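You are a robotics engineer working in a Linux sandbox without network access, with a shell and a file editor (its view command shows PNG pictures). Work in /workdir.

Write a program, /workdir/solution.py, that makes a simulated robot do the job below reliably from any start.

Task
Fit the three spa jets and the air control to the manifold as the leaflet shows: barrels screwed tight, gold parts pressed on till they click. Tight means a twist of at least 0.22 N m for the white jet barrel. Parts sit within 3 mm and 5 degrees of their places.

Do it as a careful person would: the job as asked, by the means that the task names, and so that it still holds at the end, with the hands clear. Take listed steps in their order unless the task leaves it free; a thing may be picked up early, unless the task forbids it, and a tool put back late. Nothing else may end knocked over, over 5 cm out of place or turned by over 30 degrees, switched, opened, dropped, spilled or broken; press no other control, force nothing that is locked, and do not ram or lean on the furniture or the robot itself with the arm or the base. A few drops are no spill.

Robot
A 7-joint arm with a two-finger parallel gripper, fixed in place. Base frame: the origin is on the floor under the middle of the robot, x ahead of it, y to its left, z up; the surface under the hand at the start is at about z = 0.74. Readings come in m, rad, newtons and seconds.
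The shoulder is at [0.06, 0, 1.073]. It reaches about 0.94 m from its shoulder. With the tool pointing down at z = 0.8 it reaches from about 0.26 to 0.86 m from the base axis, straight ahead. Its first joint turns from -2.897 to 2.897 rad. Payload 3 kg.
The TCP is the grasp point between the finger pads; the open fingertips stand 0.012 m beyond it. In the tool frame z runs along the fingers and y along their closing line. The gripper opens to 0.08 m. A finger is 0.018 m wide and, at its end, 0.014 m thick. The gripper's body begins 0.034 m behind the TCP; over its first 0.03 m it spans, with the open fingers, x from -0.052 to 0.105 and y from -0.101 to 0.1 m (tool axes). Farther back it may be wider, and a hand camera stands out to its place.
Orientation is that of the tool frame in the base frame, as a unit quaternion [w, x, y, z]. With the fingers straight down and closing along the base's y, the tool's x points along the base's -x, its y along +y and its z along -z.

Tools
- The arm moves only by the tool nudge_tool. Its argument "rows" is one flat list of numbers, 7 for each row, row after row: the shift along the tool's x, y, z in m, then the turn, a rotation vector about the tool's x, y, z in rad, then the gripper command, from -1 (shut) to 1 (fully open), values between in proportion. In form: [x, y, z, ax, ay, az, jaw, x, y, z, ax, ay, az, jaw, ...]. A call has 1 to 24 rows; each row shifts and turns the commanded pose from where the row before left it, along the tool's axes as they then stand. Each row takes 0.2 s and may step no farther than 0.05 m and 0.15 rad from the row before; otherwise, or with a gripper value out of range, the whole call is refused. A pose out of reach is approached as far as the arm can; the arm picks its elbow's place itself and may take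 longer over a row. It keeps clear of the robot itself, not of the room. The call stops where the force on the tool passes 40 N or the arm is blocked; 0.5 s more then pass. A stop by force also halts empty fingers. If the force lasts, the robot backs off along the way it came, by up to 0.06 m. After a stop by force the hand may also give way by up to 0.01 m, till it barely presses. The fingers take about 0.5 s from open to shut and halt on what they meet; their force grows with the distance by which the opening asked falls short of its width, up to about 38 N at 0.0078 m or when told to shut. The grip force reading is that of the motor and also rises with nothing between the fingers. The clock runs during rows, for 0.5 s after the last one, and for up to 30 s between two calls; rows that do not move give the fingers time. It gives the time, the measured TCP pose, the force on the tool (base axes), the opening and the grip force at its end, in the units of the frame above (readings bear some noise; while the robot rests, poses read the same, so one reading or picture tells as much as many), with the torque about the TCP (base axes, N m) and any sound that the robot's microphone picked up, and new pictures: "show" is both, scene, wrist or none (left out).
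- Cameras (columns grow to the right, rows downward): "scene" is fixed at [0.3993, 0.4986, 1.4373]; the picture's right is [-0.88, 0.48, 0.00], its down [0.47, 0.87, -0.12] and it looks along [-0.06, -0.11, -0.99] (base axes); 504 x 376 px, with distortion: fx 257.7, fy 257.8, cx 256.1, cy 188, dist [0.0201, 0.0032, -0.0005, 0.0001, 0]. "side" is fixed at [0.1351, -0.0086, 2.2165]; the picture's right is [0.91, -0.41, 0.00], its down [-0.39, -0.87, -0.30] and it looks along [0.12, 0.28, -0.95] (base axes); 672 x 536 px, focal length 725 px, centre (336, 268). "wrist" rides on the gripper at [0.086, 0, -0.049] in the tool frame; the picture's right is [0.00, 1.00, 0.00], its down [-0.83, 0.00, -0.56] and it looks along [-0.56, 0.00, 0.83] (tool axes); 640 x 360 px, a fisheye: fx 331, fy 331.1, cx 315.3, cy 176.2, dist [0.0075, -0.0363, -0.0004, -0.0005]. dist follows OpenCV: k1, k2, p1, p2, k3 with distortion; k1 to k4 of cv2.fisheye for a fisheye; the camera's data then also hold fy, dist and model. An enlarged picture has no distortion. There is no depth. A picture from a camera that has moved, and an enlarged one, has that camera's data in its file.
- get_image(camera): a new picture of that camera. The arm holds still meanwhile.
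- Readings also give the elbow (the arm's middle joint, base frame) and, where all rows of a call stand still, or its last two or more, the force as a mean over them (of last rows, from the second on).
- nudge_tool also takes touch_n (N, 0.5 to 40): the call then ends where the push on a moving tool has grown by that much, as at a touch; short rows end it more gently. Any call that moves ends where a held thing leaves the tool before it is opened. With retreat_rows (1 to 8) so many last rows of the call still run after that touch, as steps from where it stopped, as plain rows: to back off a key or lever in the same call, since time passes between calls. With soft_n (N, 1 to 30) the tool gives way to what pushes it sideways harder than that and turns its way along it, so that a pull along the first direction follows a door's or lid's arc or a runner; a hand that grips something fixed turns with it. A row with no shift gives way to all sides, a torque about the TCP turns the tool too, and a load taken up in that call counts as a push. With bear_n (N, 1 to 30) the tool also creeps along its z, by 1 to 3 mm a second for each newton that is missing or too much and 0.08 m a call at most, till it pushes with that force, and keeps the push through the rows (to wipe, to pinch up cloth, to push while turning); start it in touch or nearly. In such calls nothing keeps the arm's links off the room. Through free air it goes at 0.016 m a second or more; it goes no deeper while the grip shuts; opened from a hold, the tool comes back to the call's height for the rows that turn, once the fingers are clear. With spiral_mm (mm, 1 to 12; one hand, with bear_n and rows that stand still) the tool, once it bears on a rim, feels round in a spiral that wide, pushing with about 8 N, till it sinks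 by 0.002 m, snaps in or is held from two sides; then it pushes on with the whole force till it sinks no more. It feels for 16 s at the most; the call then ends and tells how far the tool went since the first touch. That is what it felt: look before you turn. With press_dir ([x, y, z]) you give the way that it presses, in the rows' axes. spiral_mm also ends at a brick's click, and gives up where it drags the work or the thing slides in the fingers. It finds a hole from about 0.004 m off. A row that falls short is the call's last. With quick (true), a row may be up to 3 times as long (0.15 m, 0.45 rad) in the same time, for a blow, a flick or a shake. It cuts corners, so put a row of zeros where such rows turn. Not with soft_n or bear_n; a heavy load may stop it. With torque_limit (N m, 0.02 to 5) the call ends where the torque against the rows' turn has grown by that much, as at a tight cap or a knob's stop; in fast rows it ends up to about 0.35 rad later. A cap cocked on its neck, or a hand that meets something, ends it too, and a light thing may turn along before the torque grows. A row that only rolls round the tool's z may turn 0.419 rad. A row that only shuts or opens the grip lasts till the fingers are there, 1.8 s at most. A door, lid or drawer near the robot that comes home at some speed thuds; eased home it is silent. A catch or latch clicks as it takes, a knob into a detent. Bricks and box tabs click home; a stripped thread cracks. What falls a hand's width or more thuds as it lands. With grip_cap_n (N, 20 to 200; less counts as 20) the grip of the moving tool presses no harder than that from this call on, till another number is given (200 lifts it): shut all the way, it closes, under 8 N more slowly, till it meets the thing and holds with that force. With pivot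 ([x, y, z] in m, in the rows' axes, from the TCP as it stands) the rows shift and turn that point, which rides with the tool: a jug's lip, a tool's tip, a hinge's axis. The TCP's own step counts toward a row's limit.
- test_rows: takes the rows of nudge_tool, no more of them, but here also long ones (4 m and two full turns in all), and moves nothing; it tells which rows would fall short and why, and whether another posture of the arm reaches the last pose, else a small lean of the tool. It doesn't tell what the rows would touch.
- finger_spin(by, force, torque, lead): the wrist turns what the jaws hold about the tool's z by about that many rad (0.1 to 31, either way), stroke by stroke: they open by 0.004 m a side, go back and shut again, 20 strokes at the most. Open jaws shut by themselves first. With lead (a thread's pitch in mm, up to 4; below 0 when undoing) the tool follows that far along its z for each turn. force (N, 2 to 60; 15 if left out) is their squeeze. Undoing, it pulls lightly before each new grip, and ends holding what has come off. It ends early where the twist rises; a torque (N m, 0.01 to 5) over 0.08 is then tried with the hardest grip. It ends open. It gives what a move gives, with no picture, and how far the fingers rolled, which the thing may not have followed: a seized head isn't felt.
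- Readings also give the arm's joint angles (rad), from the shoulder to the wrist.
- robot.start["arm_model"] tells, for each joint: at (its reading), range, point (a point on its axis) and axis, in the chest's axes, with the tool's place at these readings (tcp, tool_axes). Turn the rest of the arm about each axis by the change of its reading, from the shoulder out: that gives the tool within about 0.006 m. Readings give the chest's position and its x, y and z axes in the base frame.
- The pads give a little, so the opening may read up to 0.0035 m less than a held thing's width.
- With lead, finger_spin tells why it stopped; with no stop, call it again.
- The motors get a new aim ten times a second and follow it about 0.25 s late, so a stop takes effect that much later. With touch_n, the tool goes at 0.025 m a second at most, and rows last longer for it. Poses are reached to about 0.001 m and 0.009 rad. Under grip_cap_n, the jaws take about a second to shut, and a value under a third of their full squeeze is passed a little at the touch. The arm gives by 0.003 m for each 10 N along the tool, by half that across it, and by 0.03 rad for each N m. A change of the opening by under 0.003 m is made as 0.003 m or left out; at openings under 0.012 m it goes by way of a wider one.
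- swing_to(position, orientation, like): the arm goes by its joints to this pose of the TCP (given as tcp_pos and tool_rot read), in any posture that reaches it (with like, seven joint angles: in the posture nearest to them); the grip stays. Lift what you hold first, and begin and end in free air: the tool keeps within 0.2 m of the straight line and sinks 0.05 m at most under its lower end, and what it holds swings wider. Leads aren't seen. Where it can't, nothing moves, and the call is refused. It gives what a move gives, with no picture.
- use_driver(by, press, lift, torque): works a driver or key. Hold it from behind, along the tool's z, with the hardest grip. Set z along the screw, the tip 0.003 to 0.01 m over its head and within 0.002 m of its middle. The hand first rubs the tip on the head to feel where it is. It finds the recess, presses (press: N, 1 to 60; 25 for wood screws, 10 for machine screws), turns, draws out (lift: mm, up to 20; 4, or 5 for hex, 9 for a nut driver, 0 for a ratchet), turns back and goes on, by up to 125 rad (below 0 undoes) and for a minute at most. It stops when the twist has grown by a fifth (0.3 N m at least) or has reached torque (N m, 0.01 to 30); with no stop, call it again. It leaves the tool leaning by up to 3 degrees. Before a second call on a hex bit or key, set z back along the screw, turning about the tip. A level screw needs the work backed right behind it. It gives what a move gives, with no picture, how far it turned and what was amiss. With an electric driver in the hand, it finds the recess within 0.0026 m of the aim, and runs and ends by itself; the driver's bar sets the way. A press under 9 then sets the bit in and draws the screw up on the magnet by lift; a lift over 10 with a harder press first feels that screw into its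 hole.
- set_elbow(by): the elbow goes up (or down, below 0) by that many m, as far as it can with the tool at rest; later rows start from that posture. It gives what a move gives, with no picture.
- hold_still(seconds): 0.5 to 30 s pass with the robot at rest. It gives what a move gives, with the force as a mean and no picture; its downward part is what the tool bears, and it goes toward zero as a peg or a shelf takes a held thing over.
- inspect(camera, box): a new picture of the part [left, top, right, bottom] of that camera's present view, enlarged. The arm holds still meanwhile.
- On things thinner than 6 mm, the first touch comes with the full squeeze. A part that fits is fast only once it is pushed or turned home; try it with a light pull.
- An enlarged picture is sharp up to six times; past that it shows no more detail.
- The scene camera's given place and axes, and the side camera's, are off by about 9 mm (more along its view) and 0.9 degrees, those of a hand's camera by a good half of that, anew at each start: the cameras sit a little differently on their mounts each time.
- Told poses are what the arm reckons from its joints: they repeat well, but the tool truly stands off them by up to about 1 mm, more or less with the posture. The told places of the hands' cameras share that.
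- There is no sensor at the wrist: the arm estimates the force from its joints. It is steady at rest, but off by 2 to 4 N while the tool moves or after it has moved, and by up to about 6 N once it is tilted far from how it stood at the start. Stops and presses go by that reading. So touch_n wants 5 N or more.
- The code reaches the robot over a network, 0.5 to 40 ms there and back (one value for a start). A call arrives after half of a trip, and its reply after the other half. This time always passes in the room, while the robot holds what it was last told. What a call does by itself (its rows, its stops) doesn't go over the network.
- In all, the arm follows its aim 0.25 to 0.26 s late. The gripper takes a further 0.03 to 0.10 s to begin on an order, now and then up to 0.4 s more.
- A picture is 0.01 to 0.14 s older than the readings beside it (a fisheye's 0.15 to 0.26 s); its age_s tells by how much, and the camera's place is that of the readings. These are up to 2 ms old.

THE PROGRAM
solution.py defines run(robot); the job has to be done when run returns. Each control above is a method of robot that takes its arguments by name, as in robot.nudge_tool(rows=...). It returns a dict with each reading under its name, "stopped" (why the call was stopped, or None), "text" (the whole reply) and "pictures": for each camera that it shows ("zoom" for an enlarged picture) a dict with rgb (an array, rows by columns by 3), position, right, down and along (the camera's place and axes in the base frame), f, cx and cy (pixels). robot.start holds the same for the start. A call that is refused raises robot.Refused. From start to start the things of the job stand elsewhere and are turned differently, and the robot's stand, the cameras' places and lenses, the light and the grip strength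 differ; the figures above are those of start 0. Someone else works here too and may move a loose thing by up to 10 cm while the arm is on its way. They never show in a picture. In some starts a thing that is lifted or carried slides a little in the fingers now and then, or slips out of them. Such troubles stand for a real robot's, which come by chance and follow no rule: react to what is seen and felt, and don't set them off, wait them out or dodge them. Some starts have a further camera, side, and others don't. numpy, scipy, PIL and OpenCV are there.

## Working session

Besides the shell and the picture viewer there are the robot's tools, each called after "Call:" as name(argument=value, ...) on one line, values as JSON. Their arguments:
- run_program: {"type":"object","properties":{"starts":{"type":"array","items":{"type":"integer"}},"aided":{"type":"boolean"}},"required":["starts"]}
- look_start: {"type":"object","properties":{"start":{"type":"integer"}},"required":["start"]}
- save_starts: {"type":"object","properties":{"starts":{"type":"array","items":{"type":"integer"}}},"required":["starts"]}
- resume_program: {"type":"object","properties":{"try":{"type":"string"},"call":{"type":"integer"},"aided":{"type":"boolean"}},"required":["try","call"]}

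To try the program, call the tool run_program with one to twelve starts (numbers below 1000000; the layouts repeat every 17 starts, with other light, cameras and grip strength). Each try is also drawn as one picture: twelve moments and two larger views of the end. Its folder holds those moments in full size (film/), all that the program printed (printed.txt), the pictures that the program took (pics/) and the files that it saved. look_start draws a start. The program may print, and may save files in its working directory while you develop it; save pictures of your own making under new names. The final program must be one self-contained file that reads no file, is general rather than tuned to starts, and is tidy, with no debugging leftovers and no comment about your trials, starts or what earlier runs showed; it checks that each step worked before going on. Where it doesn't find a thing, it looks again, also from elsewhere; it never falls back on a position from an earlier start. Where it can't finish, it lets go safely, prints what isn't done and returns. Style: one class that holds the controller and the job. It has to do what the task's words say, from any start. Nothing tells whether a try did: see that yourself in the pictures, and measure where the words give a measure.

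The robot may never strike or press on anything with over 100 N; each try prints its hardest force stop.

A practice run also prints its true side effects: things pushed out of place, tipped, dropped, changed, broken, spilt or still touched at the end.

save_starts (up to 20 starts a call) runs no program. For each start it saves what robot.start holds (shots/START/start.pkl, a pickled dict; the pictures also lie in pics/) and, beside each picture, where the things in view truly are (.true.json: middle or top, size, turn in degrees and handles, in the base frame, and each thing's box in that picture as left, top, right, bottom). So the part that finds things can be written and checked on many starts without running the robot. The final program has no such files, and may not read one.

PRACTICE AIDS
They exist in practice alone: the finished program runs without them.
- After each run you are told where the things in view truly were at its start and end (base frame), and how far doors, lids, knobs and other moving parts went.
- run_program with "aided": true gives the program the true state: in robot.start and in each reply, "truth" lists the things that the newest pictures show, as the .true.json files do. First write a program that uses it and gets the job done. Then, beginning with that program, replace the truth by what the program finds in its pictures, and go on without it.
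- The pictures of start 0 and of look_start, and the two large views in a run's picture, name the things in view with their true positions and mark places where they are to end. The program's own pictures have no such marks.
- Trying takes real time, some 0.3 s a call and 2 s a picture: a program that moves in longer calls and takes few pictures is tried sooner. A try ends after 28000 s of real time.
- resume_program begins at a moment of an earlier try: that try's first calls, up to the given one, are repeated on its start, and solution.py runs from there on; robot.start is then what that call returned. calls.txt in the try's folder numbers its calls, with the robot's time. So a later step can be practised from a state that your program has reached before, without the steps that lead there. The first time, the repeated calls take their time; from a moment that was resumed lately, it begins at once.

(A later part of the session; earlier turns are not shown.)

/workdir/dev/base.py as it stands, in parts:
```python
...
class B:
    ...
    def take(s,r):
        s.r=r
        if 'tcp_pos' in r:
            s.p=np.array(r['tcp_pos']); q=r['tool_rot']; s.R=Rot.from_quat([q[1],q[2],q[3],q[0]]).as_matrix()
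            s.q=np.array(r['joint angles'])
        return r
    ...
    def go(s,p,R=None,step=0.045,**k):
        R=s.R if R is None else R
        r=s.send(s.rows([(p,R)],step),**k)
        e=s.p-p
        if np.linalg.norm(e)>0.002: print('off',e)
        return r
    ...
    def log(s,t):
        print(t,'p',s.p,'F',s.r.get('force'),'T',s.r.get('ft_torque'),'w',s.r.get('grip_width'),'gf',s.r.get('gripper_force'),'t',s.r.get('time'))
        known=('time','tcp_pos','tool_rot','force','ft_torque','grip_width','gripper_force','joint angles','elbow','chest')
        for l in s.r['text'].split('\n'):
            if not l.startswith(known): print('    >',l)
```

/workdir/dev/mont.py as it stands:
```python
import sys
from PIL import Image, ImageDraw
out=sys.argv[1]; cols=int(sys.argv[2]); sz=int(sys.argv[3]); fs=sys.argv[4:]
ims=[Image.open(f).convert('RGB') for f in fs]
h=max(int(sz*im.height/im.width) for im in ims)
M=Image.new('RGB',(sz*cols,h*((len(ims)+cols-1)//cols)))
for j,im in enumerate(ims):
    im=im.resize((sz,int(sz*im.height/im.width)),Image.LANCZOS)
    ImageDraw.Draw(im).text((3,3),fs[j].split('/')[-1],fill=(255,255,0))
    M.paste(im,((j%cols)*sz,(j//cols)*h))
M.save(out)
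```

View /workdir/pics/a.png

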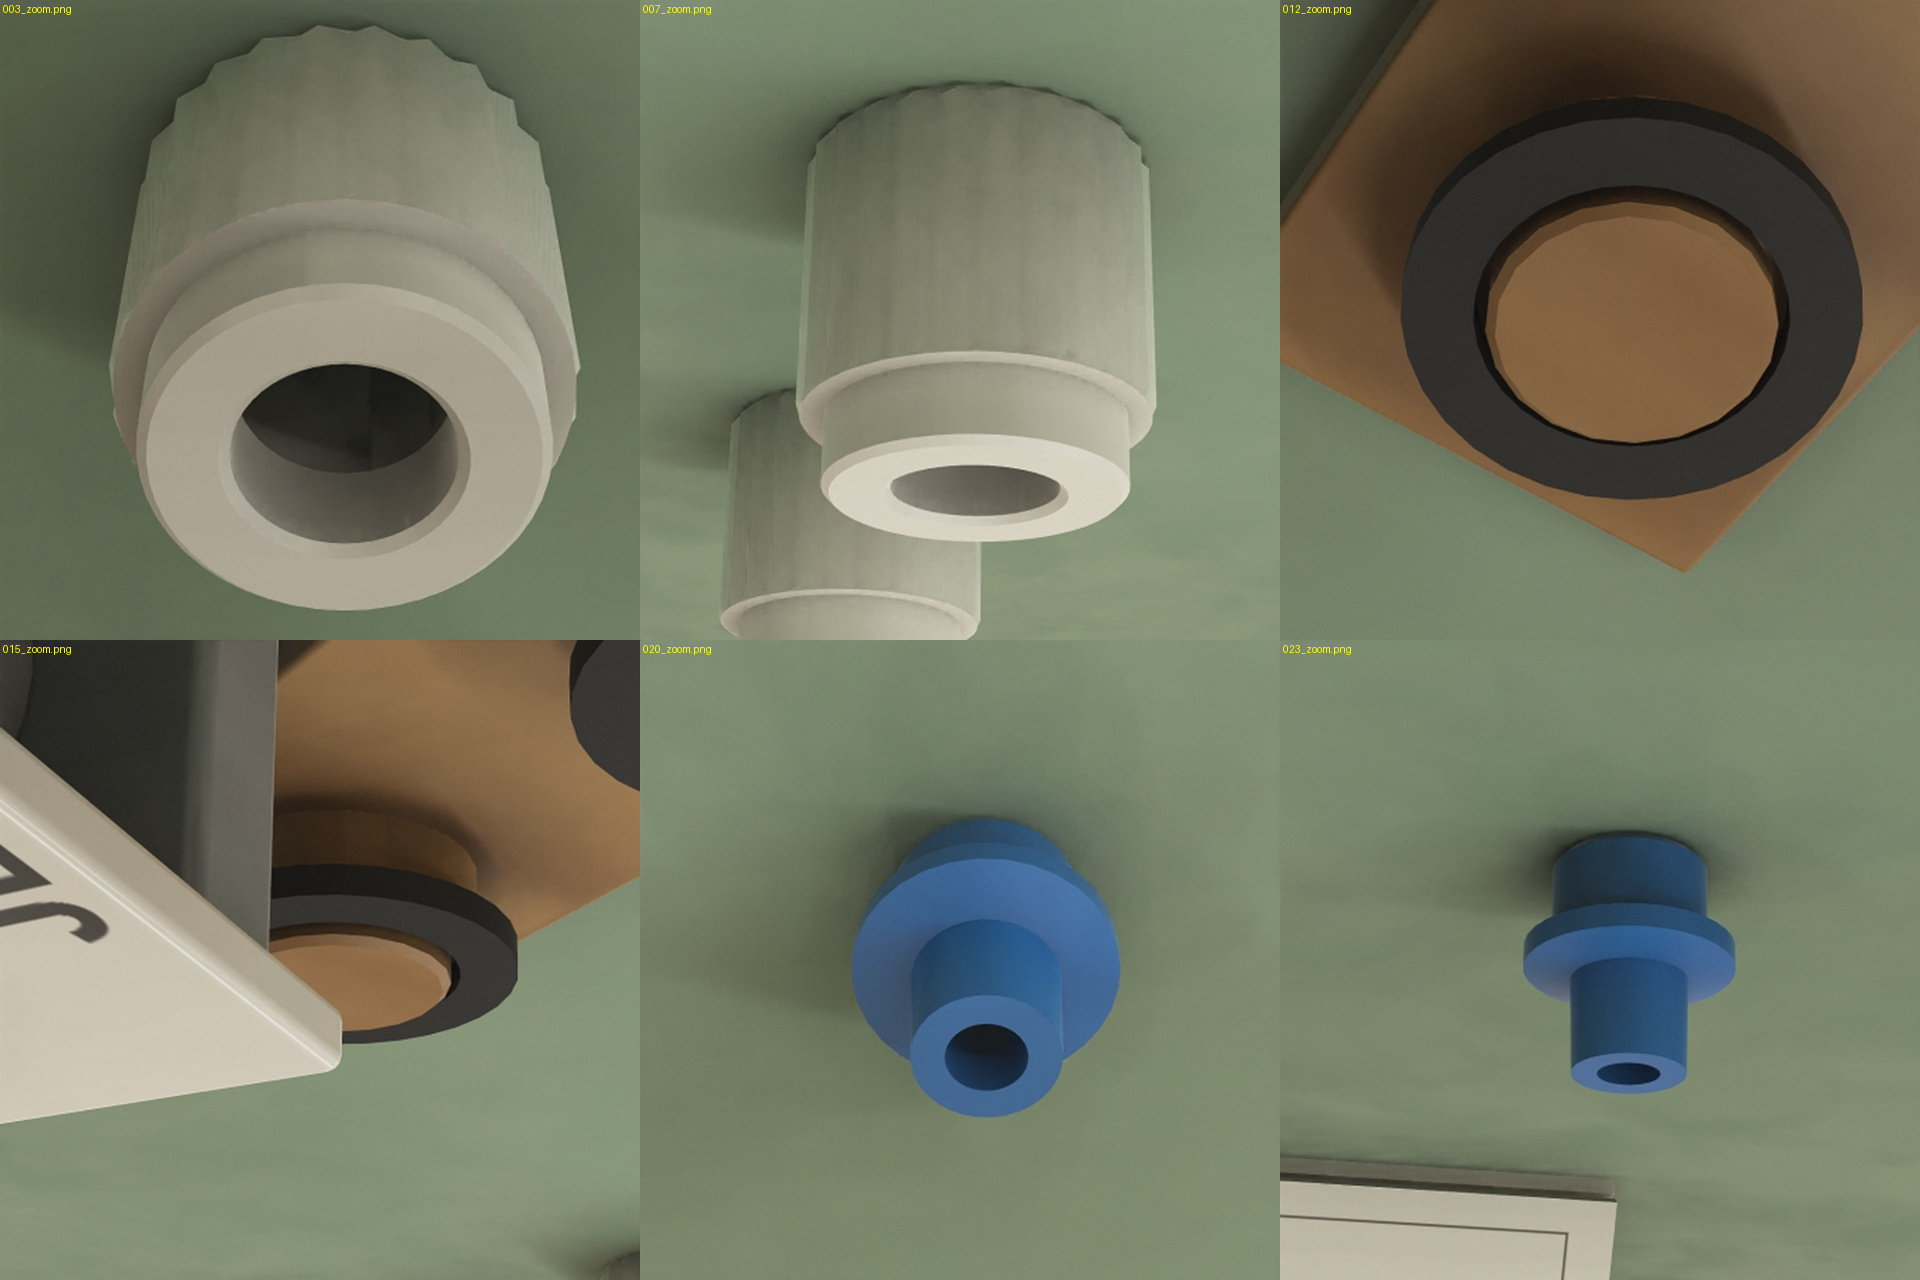

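View /workdir/pics/b.png

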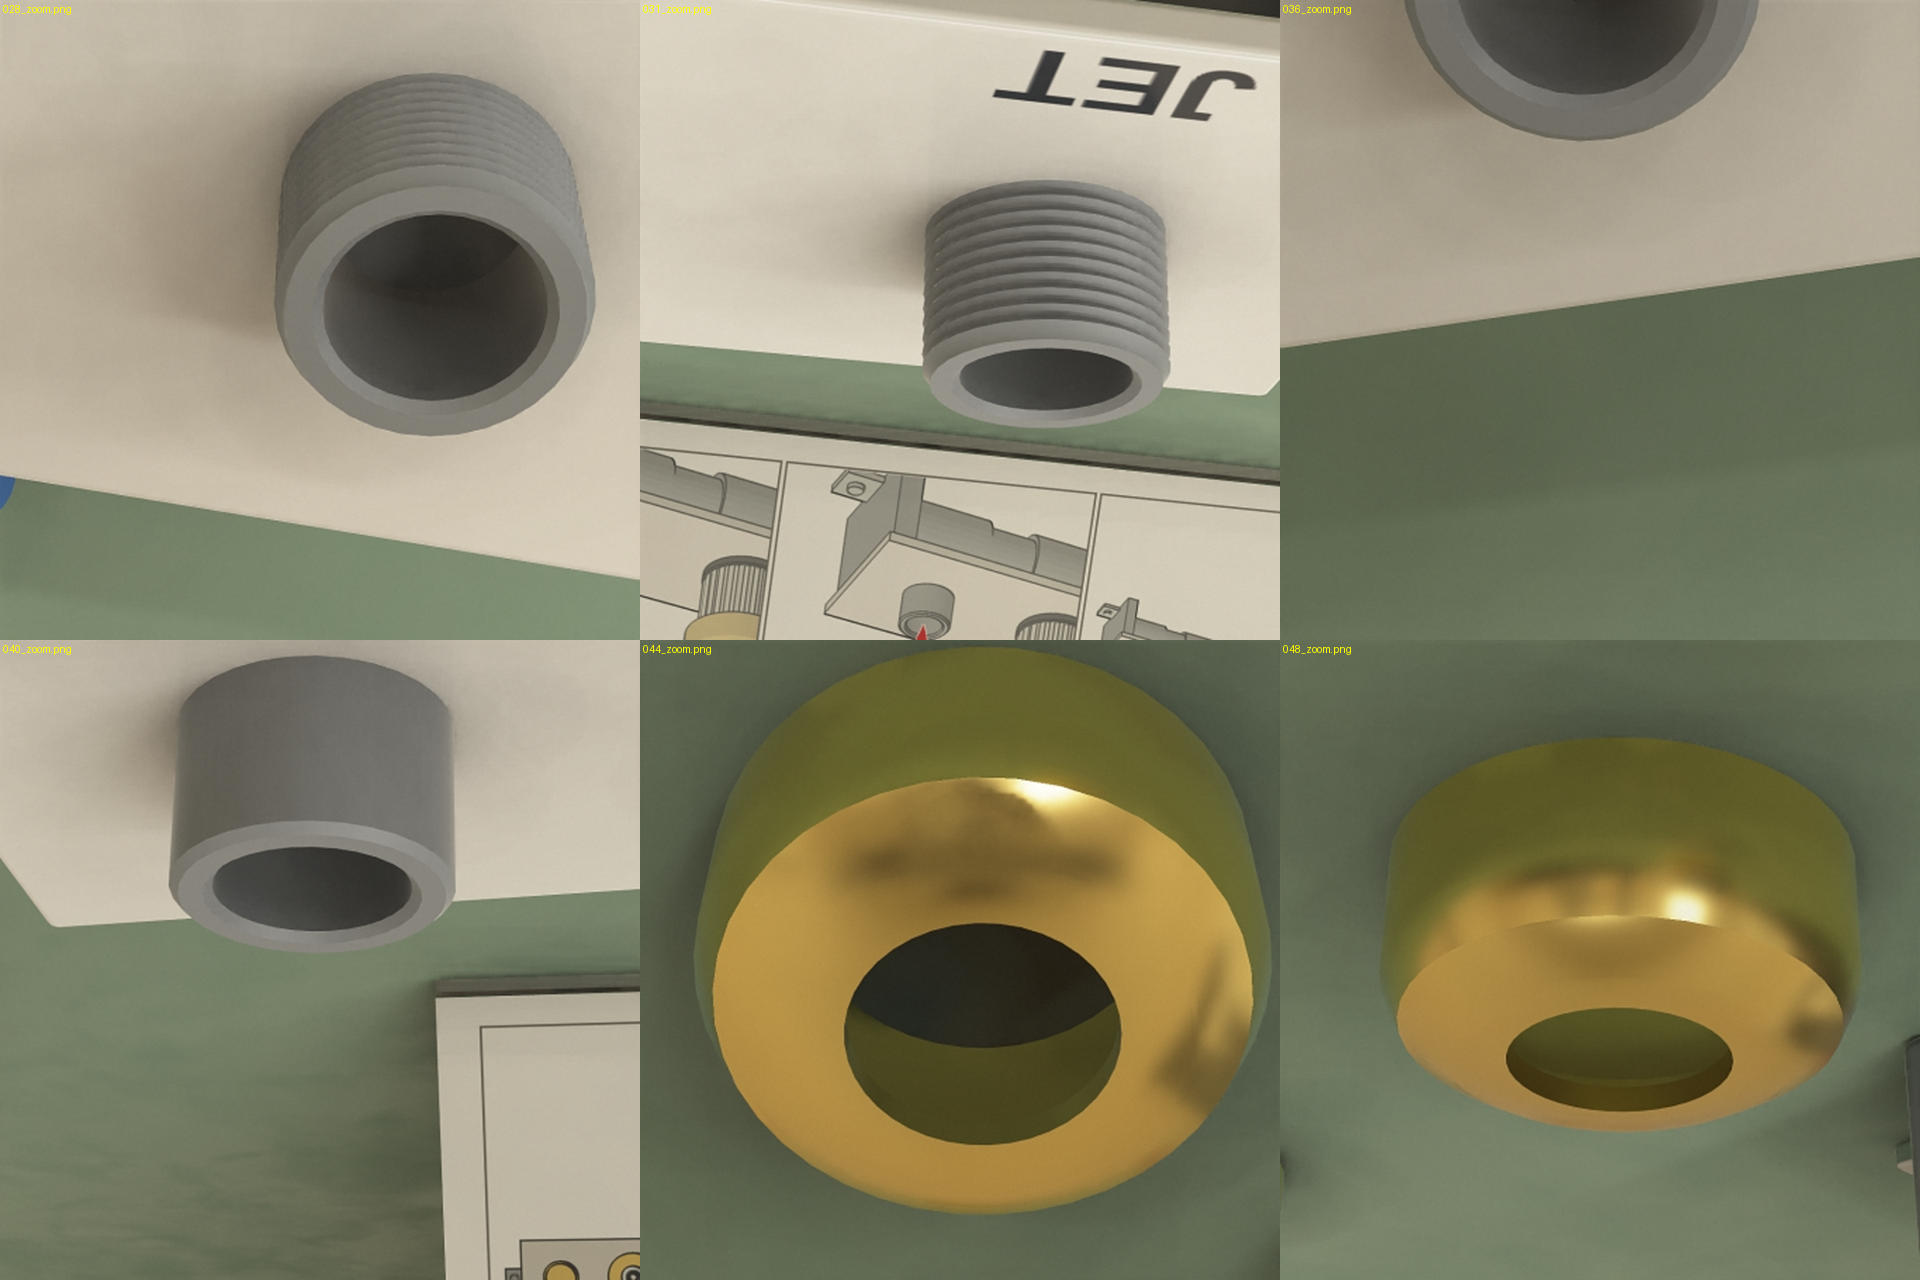

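View /workdir/pics/c.png

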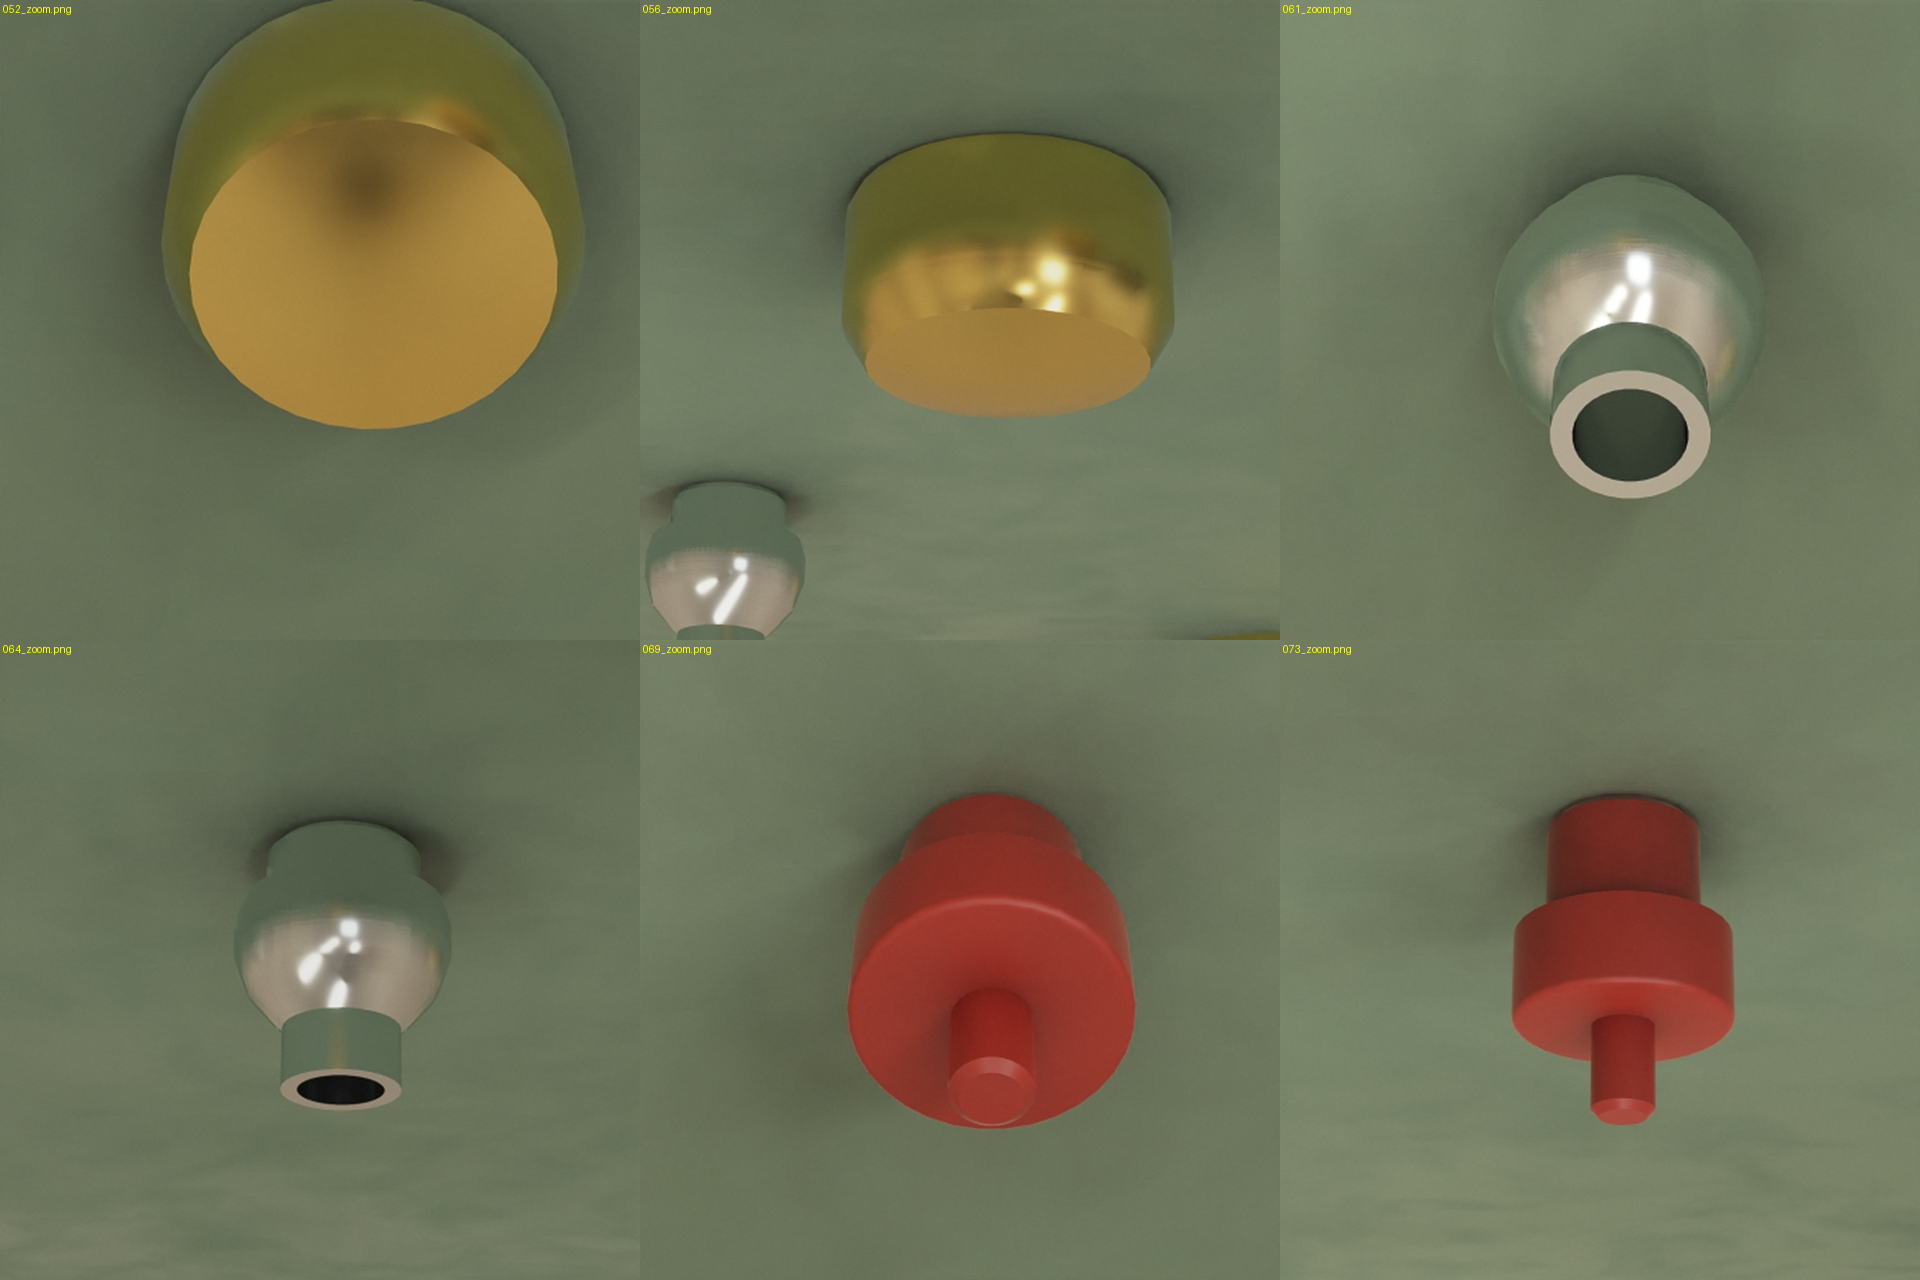

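```bash
cd /workdir; python3 -c "
import pickle,numpy as np
from scipy.spatial.transform import Rotation as Rot
np.set_printoptions(precision=4,suppress=True,linewidth=200)
for i in range(17):
    s=pickle.load(open(f'shots/{i}/start.pkl','rb'))
    q=s['tool_rot'];R=Rot.from_quat([q[1],q[2],q[3],q[0]]).as_matrix()
    w=s['pictures']['wrist']; A=np.array(s['arm_model']['tool_axes'])
    print(i,R.T@(w['position']-s['tcp_pos']),R.T@w['right'],R.T@w['along'],A@w['right'],A@w['along'],w['f'],w['cx'],w['cy'],w['dist'],w['rgb'].shape, np.array(s['arm_model']['tcp'])+s['chest position']-s['tcp_pos'])
"; python3 dev/mont.py pics/a.png 3 640 shots/{1,2,3,4,5,6,7,8,9,10,11,12}/pics/000_wrist.png
```

```text
0 [ 0.0868 -0.0005 -0.0478] [-0.0002  1.      0.0002] [-0.5612 -0.0002  0.8276] [-0.0003  1.     -0.0004] [-0.5615  0.0003  0.8274] 331.0 315.3 176.2 [ 0.0075 -0.0363 -0.0004 -0.0005] (360, 640, 3) [ 0.0002 -0.0001 -0.0001]
1 [ 0.087   0.0003 -0.0478] [-0.0009  1.     -0.0007] [-0.5622  0.0001  0.827 ] [-0.0005  1.     -0.0012] [-0.5619  0.0007  0.8272] 331.0 315.3 176.2 [ 0.0075 -0.0363 -0.0004 -0.0005] (360, 640, 3) [0.0001 0.0002 0.0002]
2 [ 0.0868 -0.0007 -0.0476] [0.0006 1.     0.0003] [-0.5626  0.0001  0.8268] [0.0005 1.     0.0007] [-0.5625 -0.0003  0.8269] 331.0 315.3 176.2 [ 0.0075 -0.0363 -0.0004 -0.0005] (360, 640, 3) [-0.0003 -0.0001 -0.0001]
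3 [ 0.0868 -0.0005 -0.0481] [-0.0003  1.     -0.0015] [-0.5612  0.0011  0.8276] [-0.0005  1.     -0.001 ] [-0.5612  0.0006  0.8276] 331.0 315.3 176.2 [ 0.0075 -0.0363 -0.0004 -0.0005] (360, 640, 3) [-0.0002  0.      0.    ]
4 [ 0.0853 -0.0003 -0.0475] [0.0016 1.     0.0002] [-0.5624  0.0008  0.8269] [0.0012 1.     0.0012] [-0.5616 -0.0003  0.8274] 331.0 315.3 176.2 [ 0.0075 -0.0363 -0.0004 -0.0005] (360, 640, 3) [0.0002 0.     0.    ]
5 [ 0.0866 -0.0005 -0.048 ] [-0.0007  1.     -0.0004] [-0.562  -0.      0.8272] [-0.0006  1.     -0.    ] [-0.5627 -0.0003  0.8268] 331.0 315.3 176.2 [ 0.0075 -0.0363 -0.0004 -0.0005] (360, 640, 3) [ 0.0002 -0.0002  0.0001]
6 [ 0.0849  0.     -0.0476] [-0.0008  1.     -0.0017] [-0.5617  0.0009  0.8274] [-0.0006  1.     -0.0014] [-0.5613  0.0008  0.8277] 331.0 315.3 176.2 [ 0.0075 -0.0363 -0.0004 -0.0005] (360, 640, 3) [ 0.0002 -0.0002 -0.0001]
7 [ 0.0858 -0.0002 -0.0482] [-0.0018  1.      0.0009] [-0.5629 -0.0018  0.8265] [-0.0017  1.      0.0009] [-0.5627 -0.0017  0.8267] 331.0 315.3 176.2 [ 0.0075 -0.0363 -0.0004 -0.0005] (360, 640, 3) [0.0001 0.0002 0.    ]
8 [ 0.0864  0.0009 -0.0479] [0.0001 1.     0.0016] [-0.5608 -0.0012  0.828 ] [0.0007 1.     0.0009] [-0.5615 -0.0003  0.8276] 331.0 315.3 176.2 [ 0.0075 -0.0363 -0.0004 -0.0005] (360, 640, 3) [-0.0001 -0.0001  0.0001]
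9 [ 0.0862 -0.001  -0.0479] [-0.0014  1.     -0.0003] [-0.5615 -0.0005  0.8275] [-0.001   1.      0.0002] [-0.5622 -0.0007  0.8271] 331.0 315.3 176.2 [ 0.0075 -0.0363 -0.0004 -0.0005] (360, 640, 3) [-0.0003  0.      0.0001]
10 [ 0.0864  0.0008 -0.0479] [-0.0008  1.      0.0006] [-0.5612 -0.001   0.8277] [-0.0003  1.      0.0007] [-0.5611 -0.0008  0.8278] 331.0 315.3 176.2 [ 0.0075 -0.0363 -0.0004 -0.0005] (360, 640, 3) [-0.0002 -0.0001  0.    ]
11 [ 0.0858 -0.0006 -0.0477] [-0.0007  1.      0.0012] [-0.5634 -0.0014  0.8261] [0.0008 1.     0.0001] [-0.5634  0.0004  0.8262] 331.0 315.3 176.2 [ 0.0075 -0.0363 -0.0004 -0.0005] (360, 640, 3) [ 0.0002 -0.0001 -0.0002]
12 [ 0.0871  0.     -0.0462] [-0.0005  1.      0.0015] [-0.5621 -0.0014  0.8271] [0.0002 1.     0.0008] [-0.5623 -0.0004  0.8269] 331.0 315.3 176.2 [ 0.0075 -0.0363 -0.0004 -0.0005] (360, 640, 3) [0.0001 0.0001 0.0001]
13 [ 0.0866  0.0004 -0.0479] [-0.0004  1.     -0.0003] [-0.5632  0.0002  0.8264] [0.0003 1.     0.0008] [-0.5624 -0.0004  0.8269] 331.0 315.3 176.2 [ 0.0075 -0.0363 -0.0004 -0.0005] (360, 640, 3) [-0.0001  0.0001  0.0001]
14 [ 0.0857 -0.0007 -0.0482] [0.0015 1.     0.0004] [-0.5617  0.0004  0.8274] [ 0.0009  1.     -0.0001] [-0.5621  0.0005  0.8271] 331.0 315.3 176.2 [ 0.0075 -0.0363 -0.0004 -0.0005] (360, 640, 3) [ 0.     -0.0002  0.0001]
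15 [ 0.0847 -0.0005 -0.0479] [ 0.0013  1.     -0.0003] [-0.5622  0.001   0.827 ] [ 0.0008  1.     -0.0002] [-0.5625  0.0007  0.8268] 331.0 315.3 176.2 [ 0.0075 -0.0363 -0.0004 -0.0005] (360, 640, 3) [0. 0. 0.]
16 [ 0.0864 -0.0009 -0.048 ] [-0.0007  1.      0.0005] [-0.5626 -0.0008  0.8268] [-0.0002  1.      0.0006] [-0.5628 -0.0006  0.8267] 331.0 315.3 176.2 [ 0.0075 -0.0363 -0.0004 -0.0005] (360, 640, 3) [ 0.0001 -0.0001  0.0002]
```

View /workdir/pics/a.png

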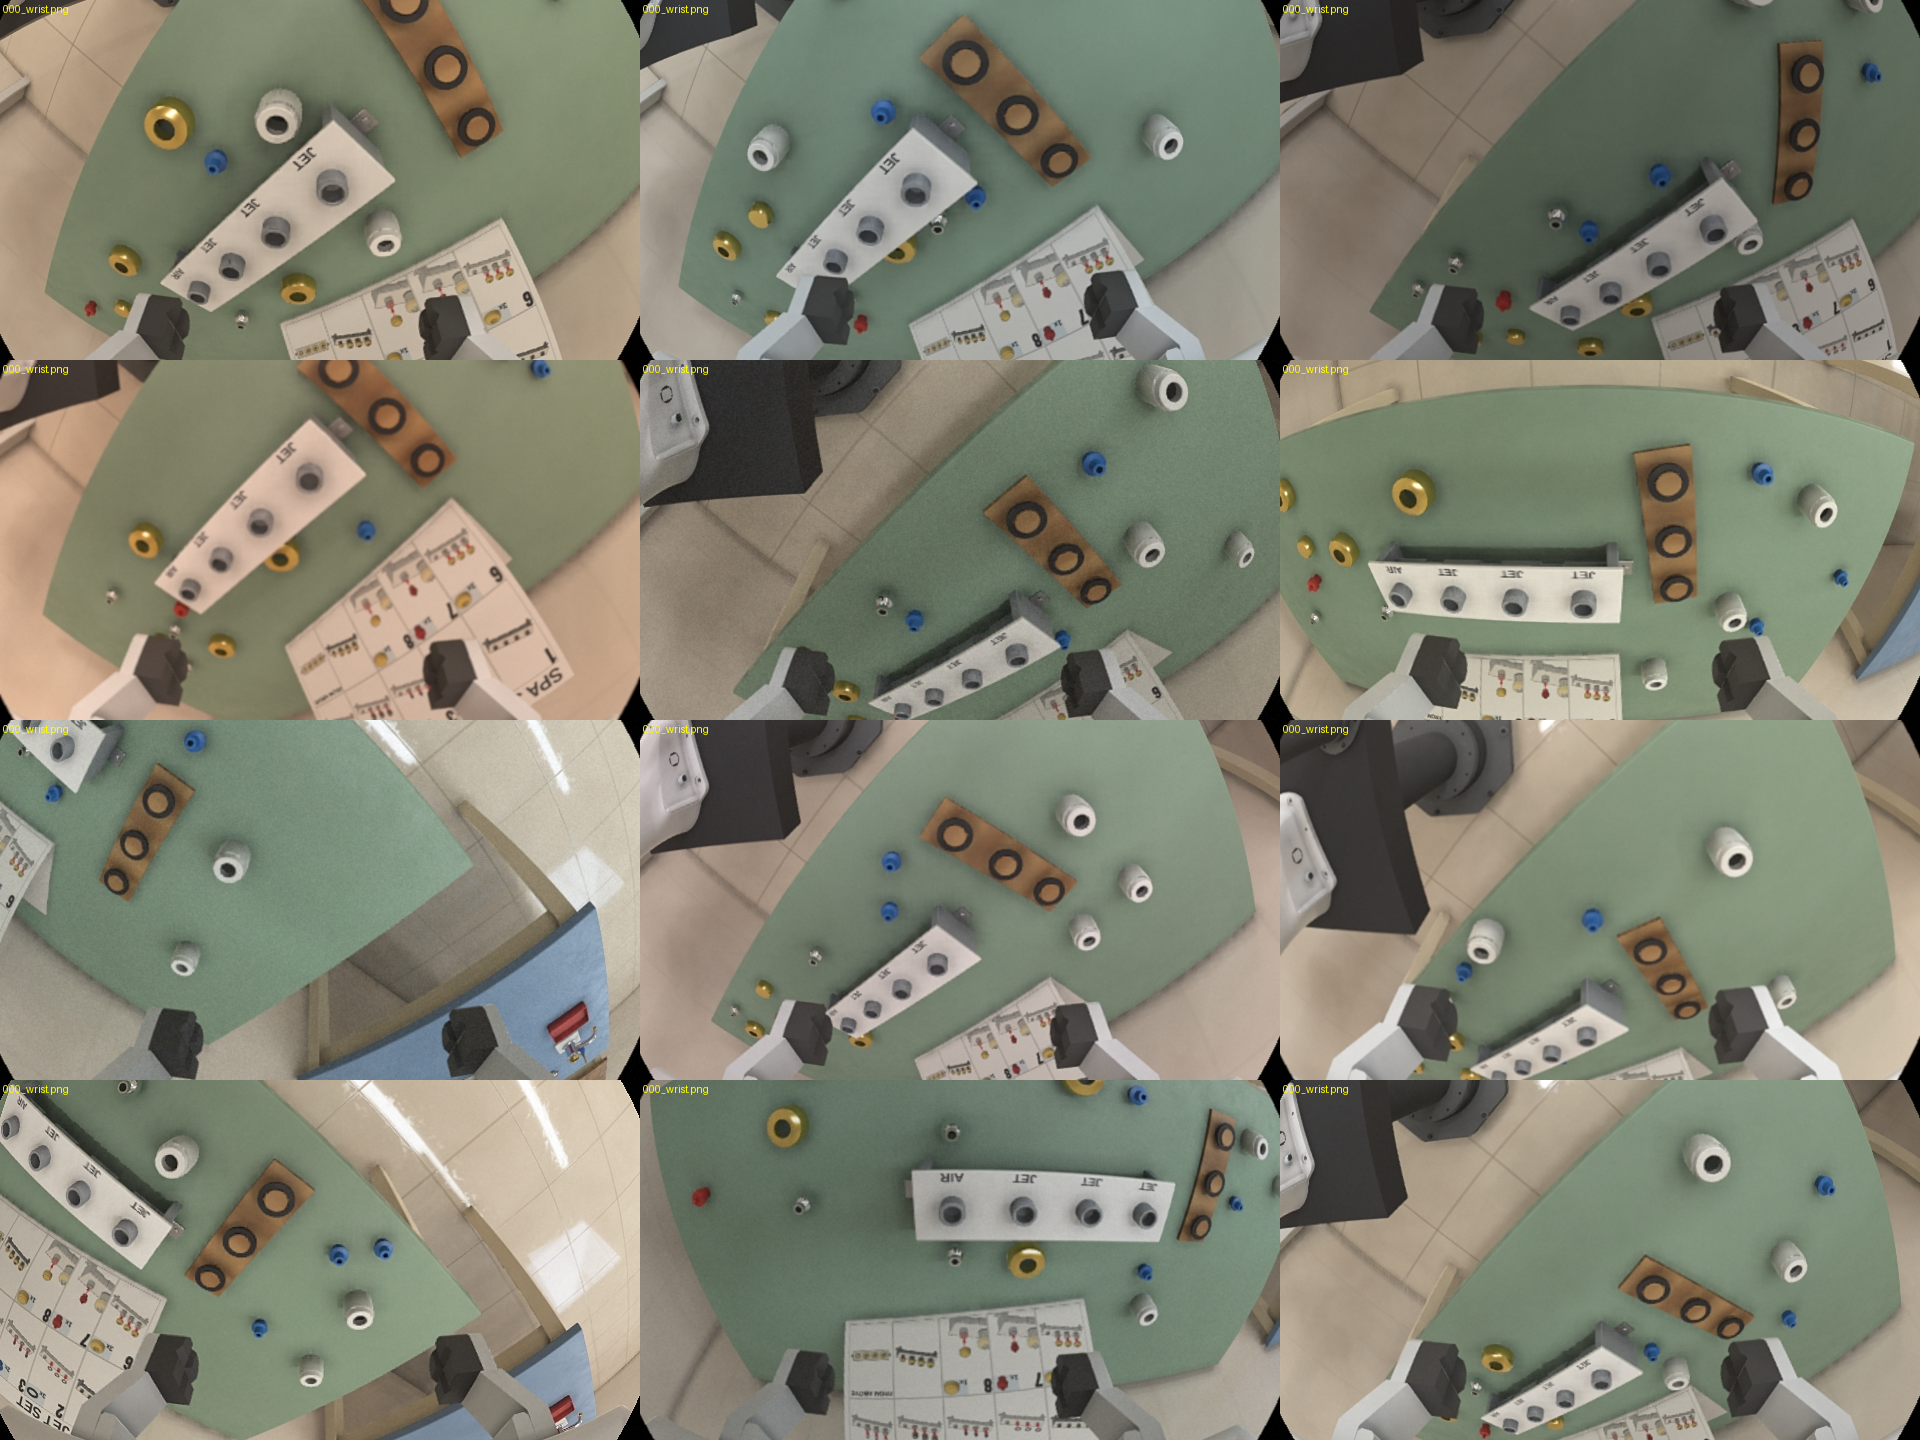

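```bash
cd /workdir; cat > dev/e3.py <<'E'
def run(robot):
    b=B(robot)
    sc=robot.start['pictures']['scene']; C=sc['position']
    P=np.array([0.45,-0.2,1.02])
    v=P+[0,0,0.06]-C; v/=np.linalg.norm(v)
    z=np.array([0,0,-1.0]); z-=v*(z@v); z/=np.linalg.norm(z)
    out=[]
    for k,jaw in ((0,1),(0,-1),(1,1),(1,0),(1,-1)):
        if k==0: y=v; x=np.cross(y,z)
        else: x=-v; y=np.cross(z,x)
        R=np.array([x,y,z]).T
        b.jaw=jaw
        b.go(P,R); b.go(P,R); b.take(robot.hold_still(seconds=0.5)); b.log('h')
        d=P+[0,0,0.06]-C; u=sc['cx']+sc['f']*(d@sc['right'])/(d@sc['along']); w=sc['cy']+sc['f']*(d@sc['down'])/(d@sc['along'])
        r=robot.inspect(camera='scene',box=[int(u-75),max(0,int(w-60)),int(u+75),int(w+60)])
        r2=robot.get_image(camera='wrist'); w=r2['pictures']['wrist']
        print(list(r2), b.R.T@(w['position']-b.p))
        r3=robot.inspect(camera='wrist',box=[130,220,500,360]) if k==1 else None
        out.append((b.p,b.R,r['pictures']['zoom']))
    pickle.dump(out,open('hand.pkl','wb'))
E
cat dev/base.py dev/e3.py > solution.py
```

```text
(no output)
```

Call:
run_program(starts=[11], aided=true)

```text
start 11: the program ran to its end; ended at 16 s after 28 calls; force stops 0; side effects: none; picture: runs/006_start11/film.png
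truly, at the start (base frame, m): black gasket middle [0.474, 0.391, 0.76], turned -91.0 degrees; blue nozzle middle [0.449, 0.214, 0.754], turned -150.0 degrees; silver ball spout middle [0.692, -0.02, 0.756], turned 76.0 degrees; black gasket middle [0.554, 0.389, 0.76], turned -91.0 degrees; blue nozzle middle [0.728, 0.3, 0.754], turned -131.0 degrees; silver ball spout middle [0.606, -0.233, 0.756], turned -100.0 degrees; black gasket middle [0.634, 0.387, 0.76], turned -91.0 degrees; blue nozzle middle [0.586, 0.47, 0.754], turned -112.0 degrees; silver ball spout middle [0.516, -0.023, 0.756], turned -161.0 degrees; red air spool middle [0.576, -0.428, 0.76], turned 108.0 degrees; white jet barrel middle [0.806, 0.324, 0.763], turned 121.0 degrees; gold face ring middle [0.493, -0.238, 0.752], turned 10.0 degrees; white jet barrel middle [0.532, 0.621, 0.763], turned -149.0 degrees; gold face ring middle [0.434, 0.133, 0.752], turned -16.0 degrees; white jet barrel middle [0.469, 0.473, 0.763], turned 134.0 degrees; gold face ring middle [0.704, 0.086, 0.752], turned -166.0 degrees
truly, at the end (base frame, m): black gasket middle [0.474, 0.391, 0.76], turned -91.0 degrees; blue nozzle middle [0.449, 0.214, 0.754], turned -150.0 degrees; silver ball spout middle [0.692, -0.02, 0.756], turned 76.0 degrees; black gasket middle [0.554, 0.389, 0.76], turned -91.0 degrees; blue nozzle middle [0.728, 0.3, 0.754], turned -131.0 degrees; silver ball spout middle [0.606, -0.233, 0.756], turned -100.0 degrees; black gasket middle [0.634, 0.387, 0.76], turned -91.0 degrees; blue nozzle middle [0.586, 0.47, 0.754], turned -112.0 degrees; silver ball spout middle [0.516, -0.023, 0.756], turned -161.0 degrees; red air spool middle [0.576, -0.428, 0.76], turned 108.0 degrees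; white jet barrel middle [0.806, 0.324, 0.763], turned 121.0 degrees; gold face ring middle [0.493, -0.238, 0.752], turned 10.0 degrees; white jet barrel middle [0.532, 0.621, 0.763], turned -149.0 degrees; gold face ring middle [0.434, 0.133, 0.752], turned -16.0 degrees; white jet barrel middle [0.469, 0.473, 0.763], turned 134.0 degrees; gold face ring middle [0.704, 0.086, 0.752], turned -166.0 degrees
h p [ 0.4508 -0.2     1.02  ] F [-0.1, 2.4, 1.7] T [0.02, -0.09, 0.16] w 0.0801 gf 0.0 t 3.5
    > mean force: [-0.05, 2.33, 1.75]
['stopped', 'text', 'taken', 'truth', 'pictures'] [ 0.0858 -0.0002 -0.0476]
h p [ 0.4502 -0.2001  1.02  ] F [-0.8, 2.2, 2.2] T [0.15, -0.09, 0.15] w 0.0 gf 29.0 t 6.4
    > mean force: [-0.7, 2.1, 2.14]
['stopped', 'text', 'taken', 'truth', 'pictures'] [ 0.0855 -0.0003 -0.0477]
h p [ 0.4496 -0.2002  1.0198] F [-0.2, 2.0, -1.8] T [0.14, -0.11, 0.21] w 0.0799 gf 0.0 t 11.1
    > mean force: [-0.17, 2.11, -1.77]
['stopped', 'text', 'taken', 'truth', 'pictures'] [ 0.0863 -0.0005 -0.0477]
h p [ 0.4494 -0.2     1.0197] F [-0.2, 2.4, 1.1] T [0.29, -0.16, 0.18] w 0.0398 gf 0.0 t 13.6
    > mean force: [-0.26, 2.48, 1.01]
['stopped', 'text', 'taken', 'truth', 'pictures'] [ 0.0862 -0.0004 -0.0477]
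h p [ 0.4495 -0.2     1.0207] F [-2.7, 3.5, 0.0] T [0.08, -0.32, 0.26] w 0.0 gf 30.1 t 16.1
    > mean force: [-2.65, 3.47, 0.1]
['stopped', 'text', 'taken', 'truth', 'pictures'] [ 0.0864 -0.0006 -0.0477]
```

```bash
cd /workdir; ls runs/006*/ runs/006*/pics;  python3 dev/mont.py pics/a.png 4 504 runs/006*/pics/*zoom.png
```

```text
runs/006_start11/:
calls.txt
film
film.png
hand.pkl
pics
printed.txt
solution.py

runs/006_start11/pics:
000_scene.json
000_scene.png
000_side.json
000_side.png
000_wrist.json
000_wrist.png
004_zoom.json
004_zoom.png
005_wrist.json
005_wrist.png
010_zoom.json
010_zoom.png
011_wrist.json
011_wrist.png
016_zoom.json
016_zoom.png
017_wrist.json
017_wrist.png
018_zoom.json
018_zoom.png
022_zoom.json
022_zoom.png
023_wrist.json
023_wrist.png
024_zoom.json
024_zoom.png
029_zoom.json
029_zoom.png
030_wrist.json
030_wrist.png
031_zoom.json
031_zoom.png
```

View /workdir/pics/a.png

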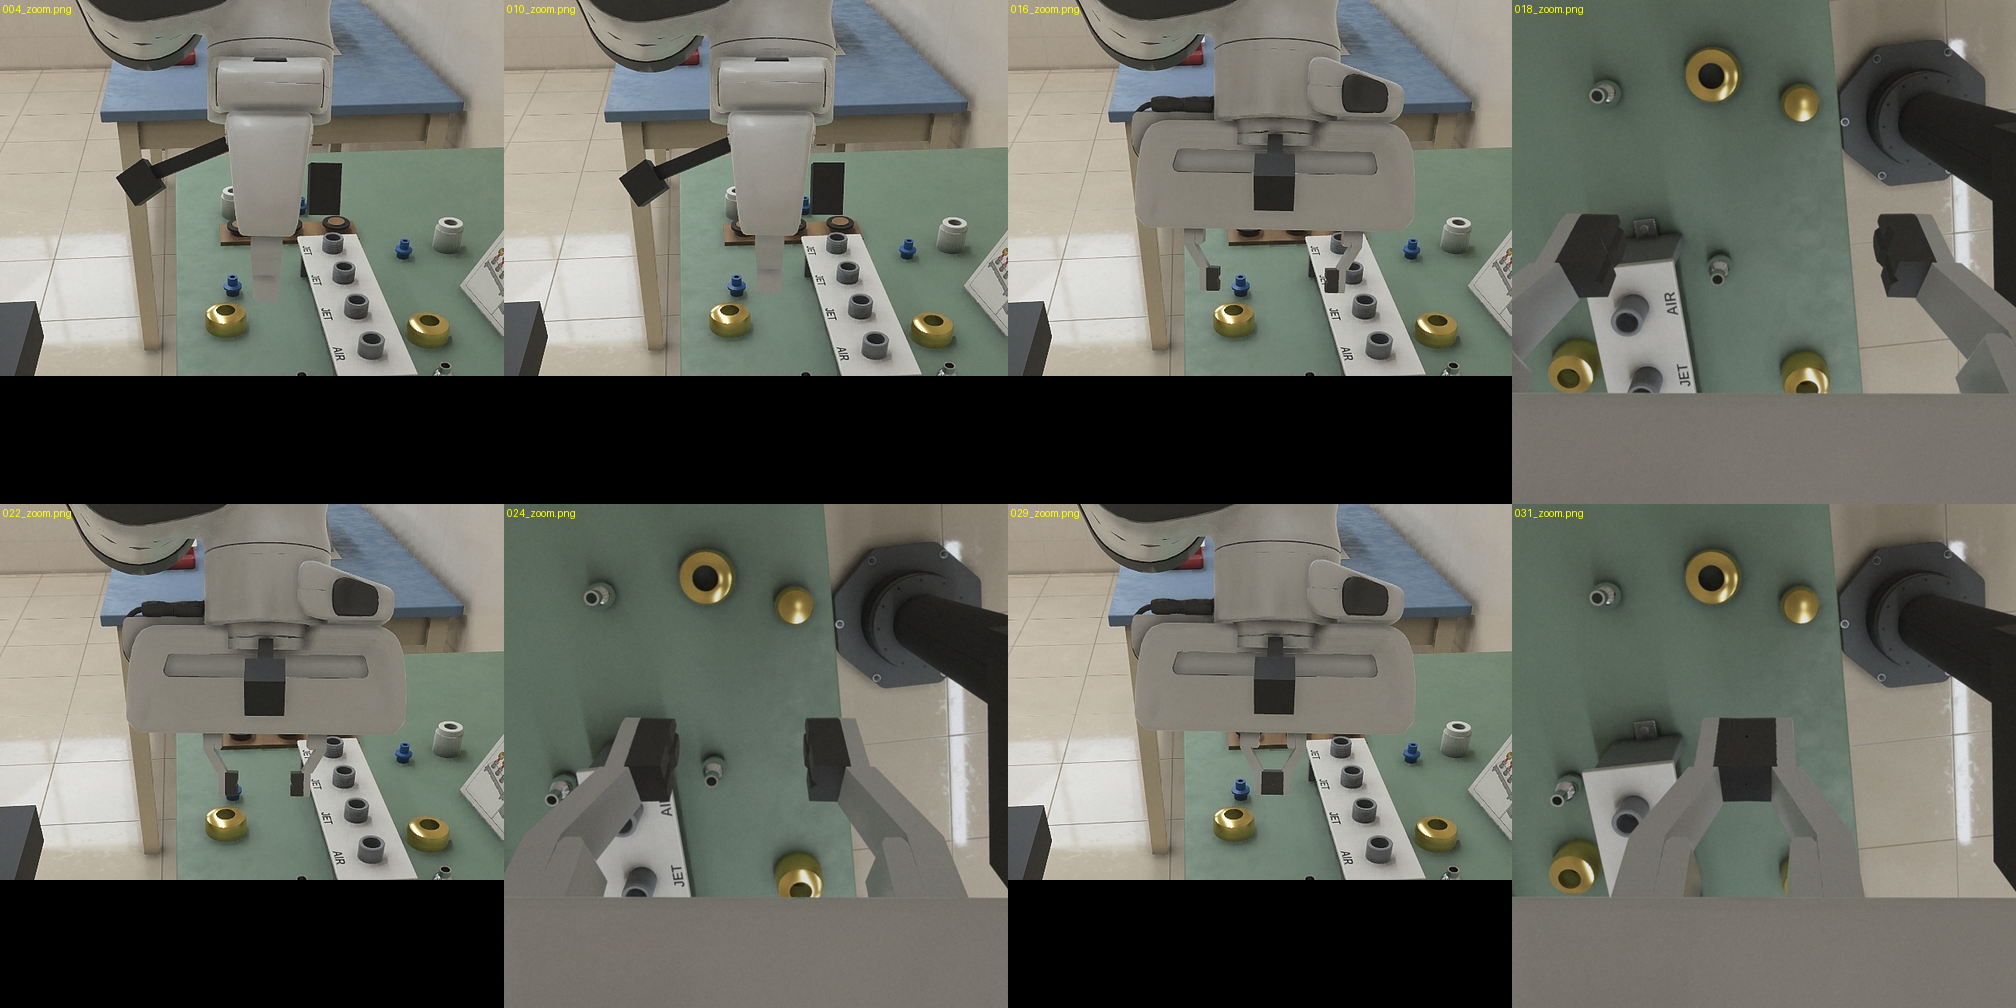

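```bash
cd /workdir; cat > dev/t1.py <<'E'
import pickle,numpy as np,cv2
o=pickle.load(open('runs/006_start11/hand.pkl','rb'))
ims=[]
for k,ax in ((1,0),(3,1)):
    p,R,c=o[k]
    S=3200
    a=(np.arange(960)-480)/S; z=(np.arange(800)-720)/S
    A,Z=np.meshgrid(a,z)
    P=p+A[...,None]*R[:,ax]+Z[...,None]*R[:,2]
    d=P-c['position']; u=c['cx']+c['f']*(d@c['right'])/(d@c['along']); v=c['cy']+c['f']*(d@c['down'])/(d@c['along'])
    im=cv2.remap(c['rgb'],u.astype('f'),v.astype('f'),cv2.INTER_CUBIC)
    for t in range(-14,15,2):
        x=int(480+t*0.01*S); cv2.line(im,(x,0),(x,800),(255,0,0) if t else (0,0,255),1); cv2.putText(im,str(t*10),(x,790),0,0.4,(255,255,0))
    for t in range(-22,3,2):
        y=int(720+t*0.01*S); cv2.line(im,(0,y),(960,y),(255,0,0) if t else (0,0,255),1); cv2.putText(im,str(t*10),(0,y),0,0.4,(255,255,0))
    ims.append(im)
cv2.imwrite('pics/a.png',np.hstack(ims)[...,::-1])
E
python3 dev/t1.py
```

```text
(no output)
```

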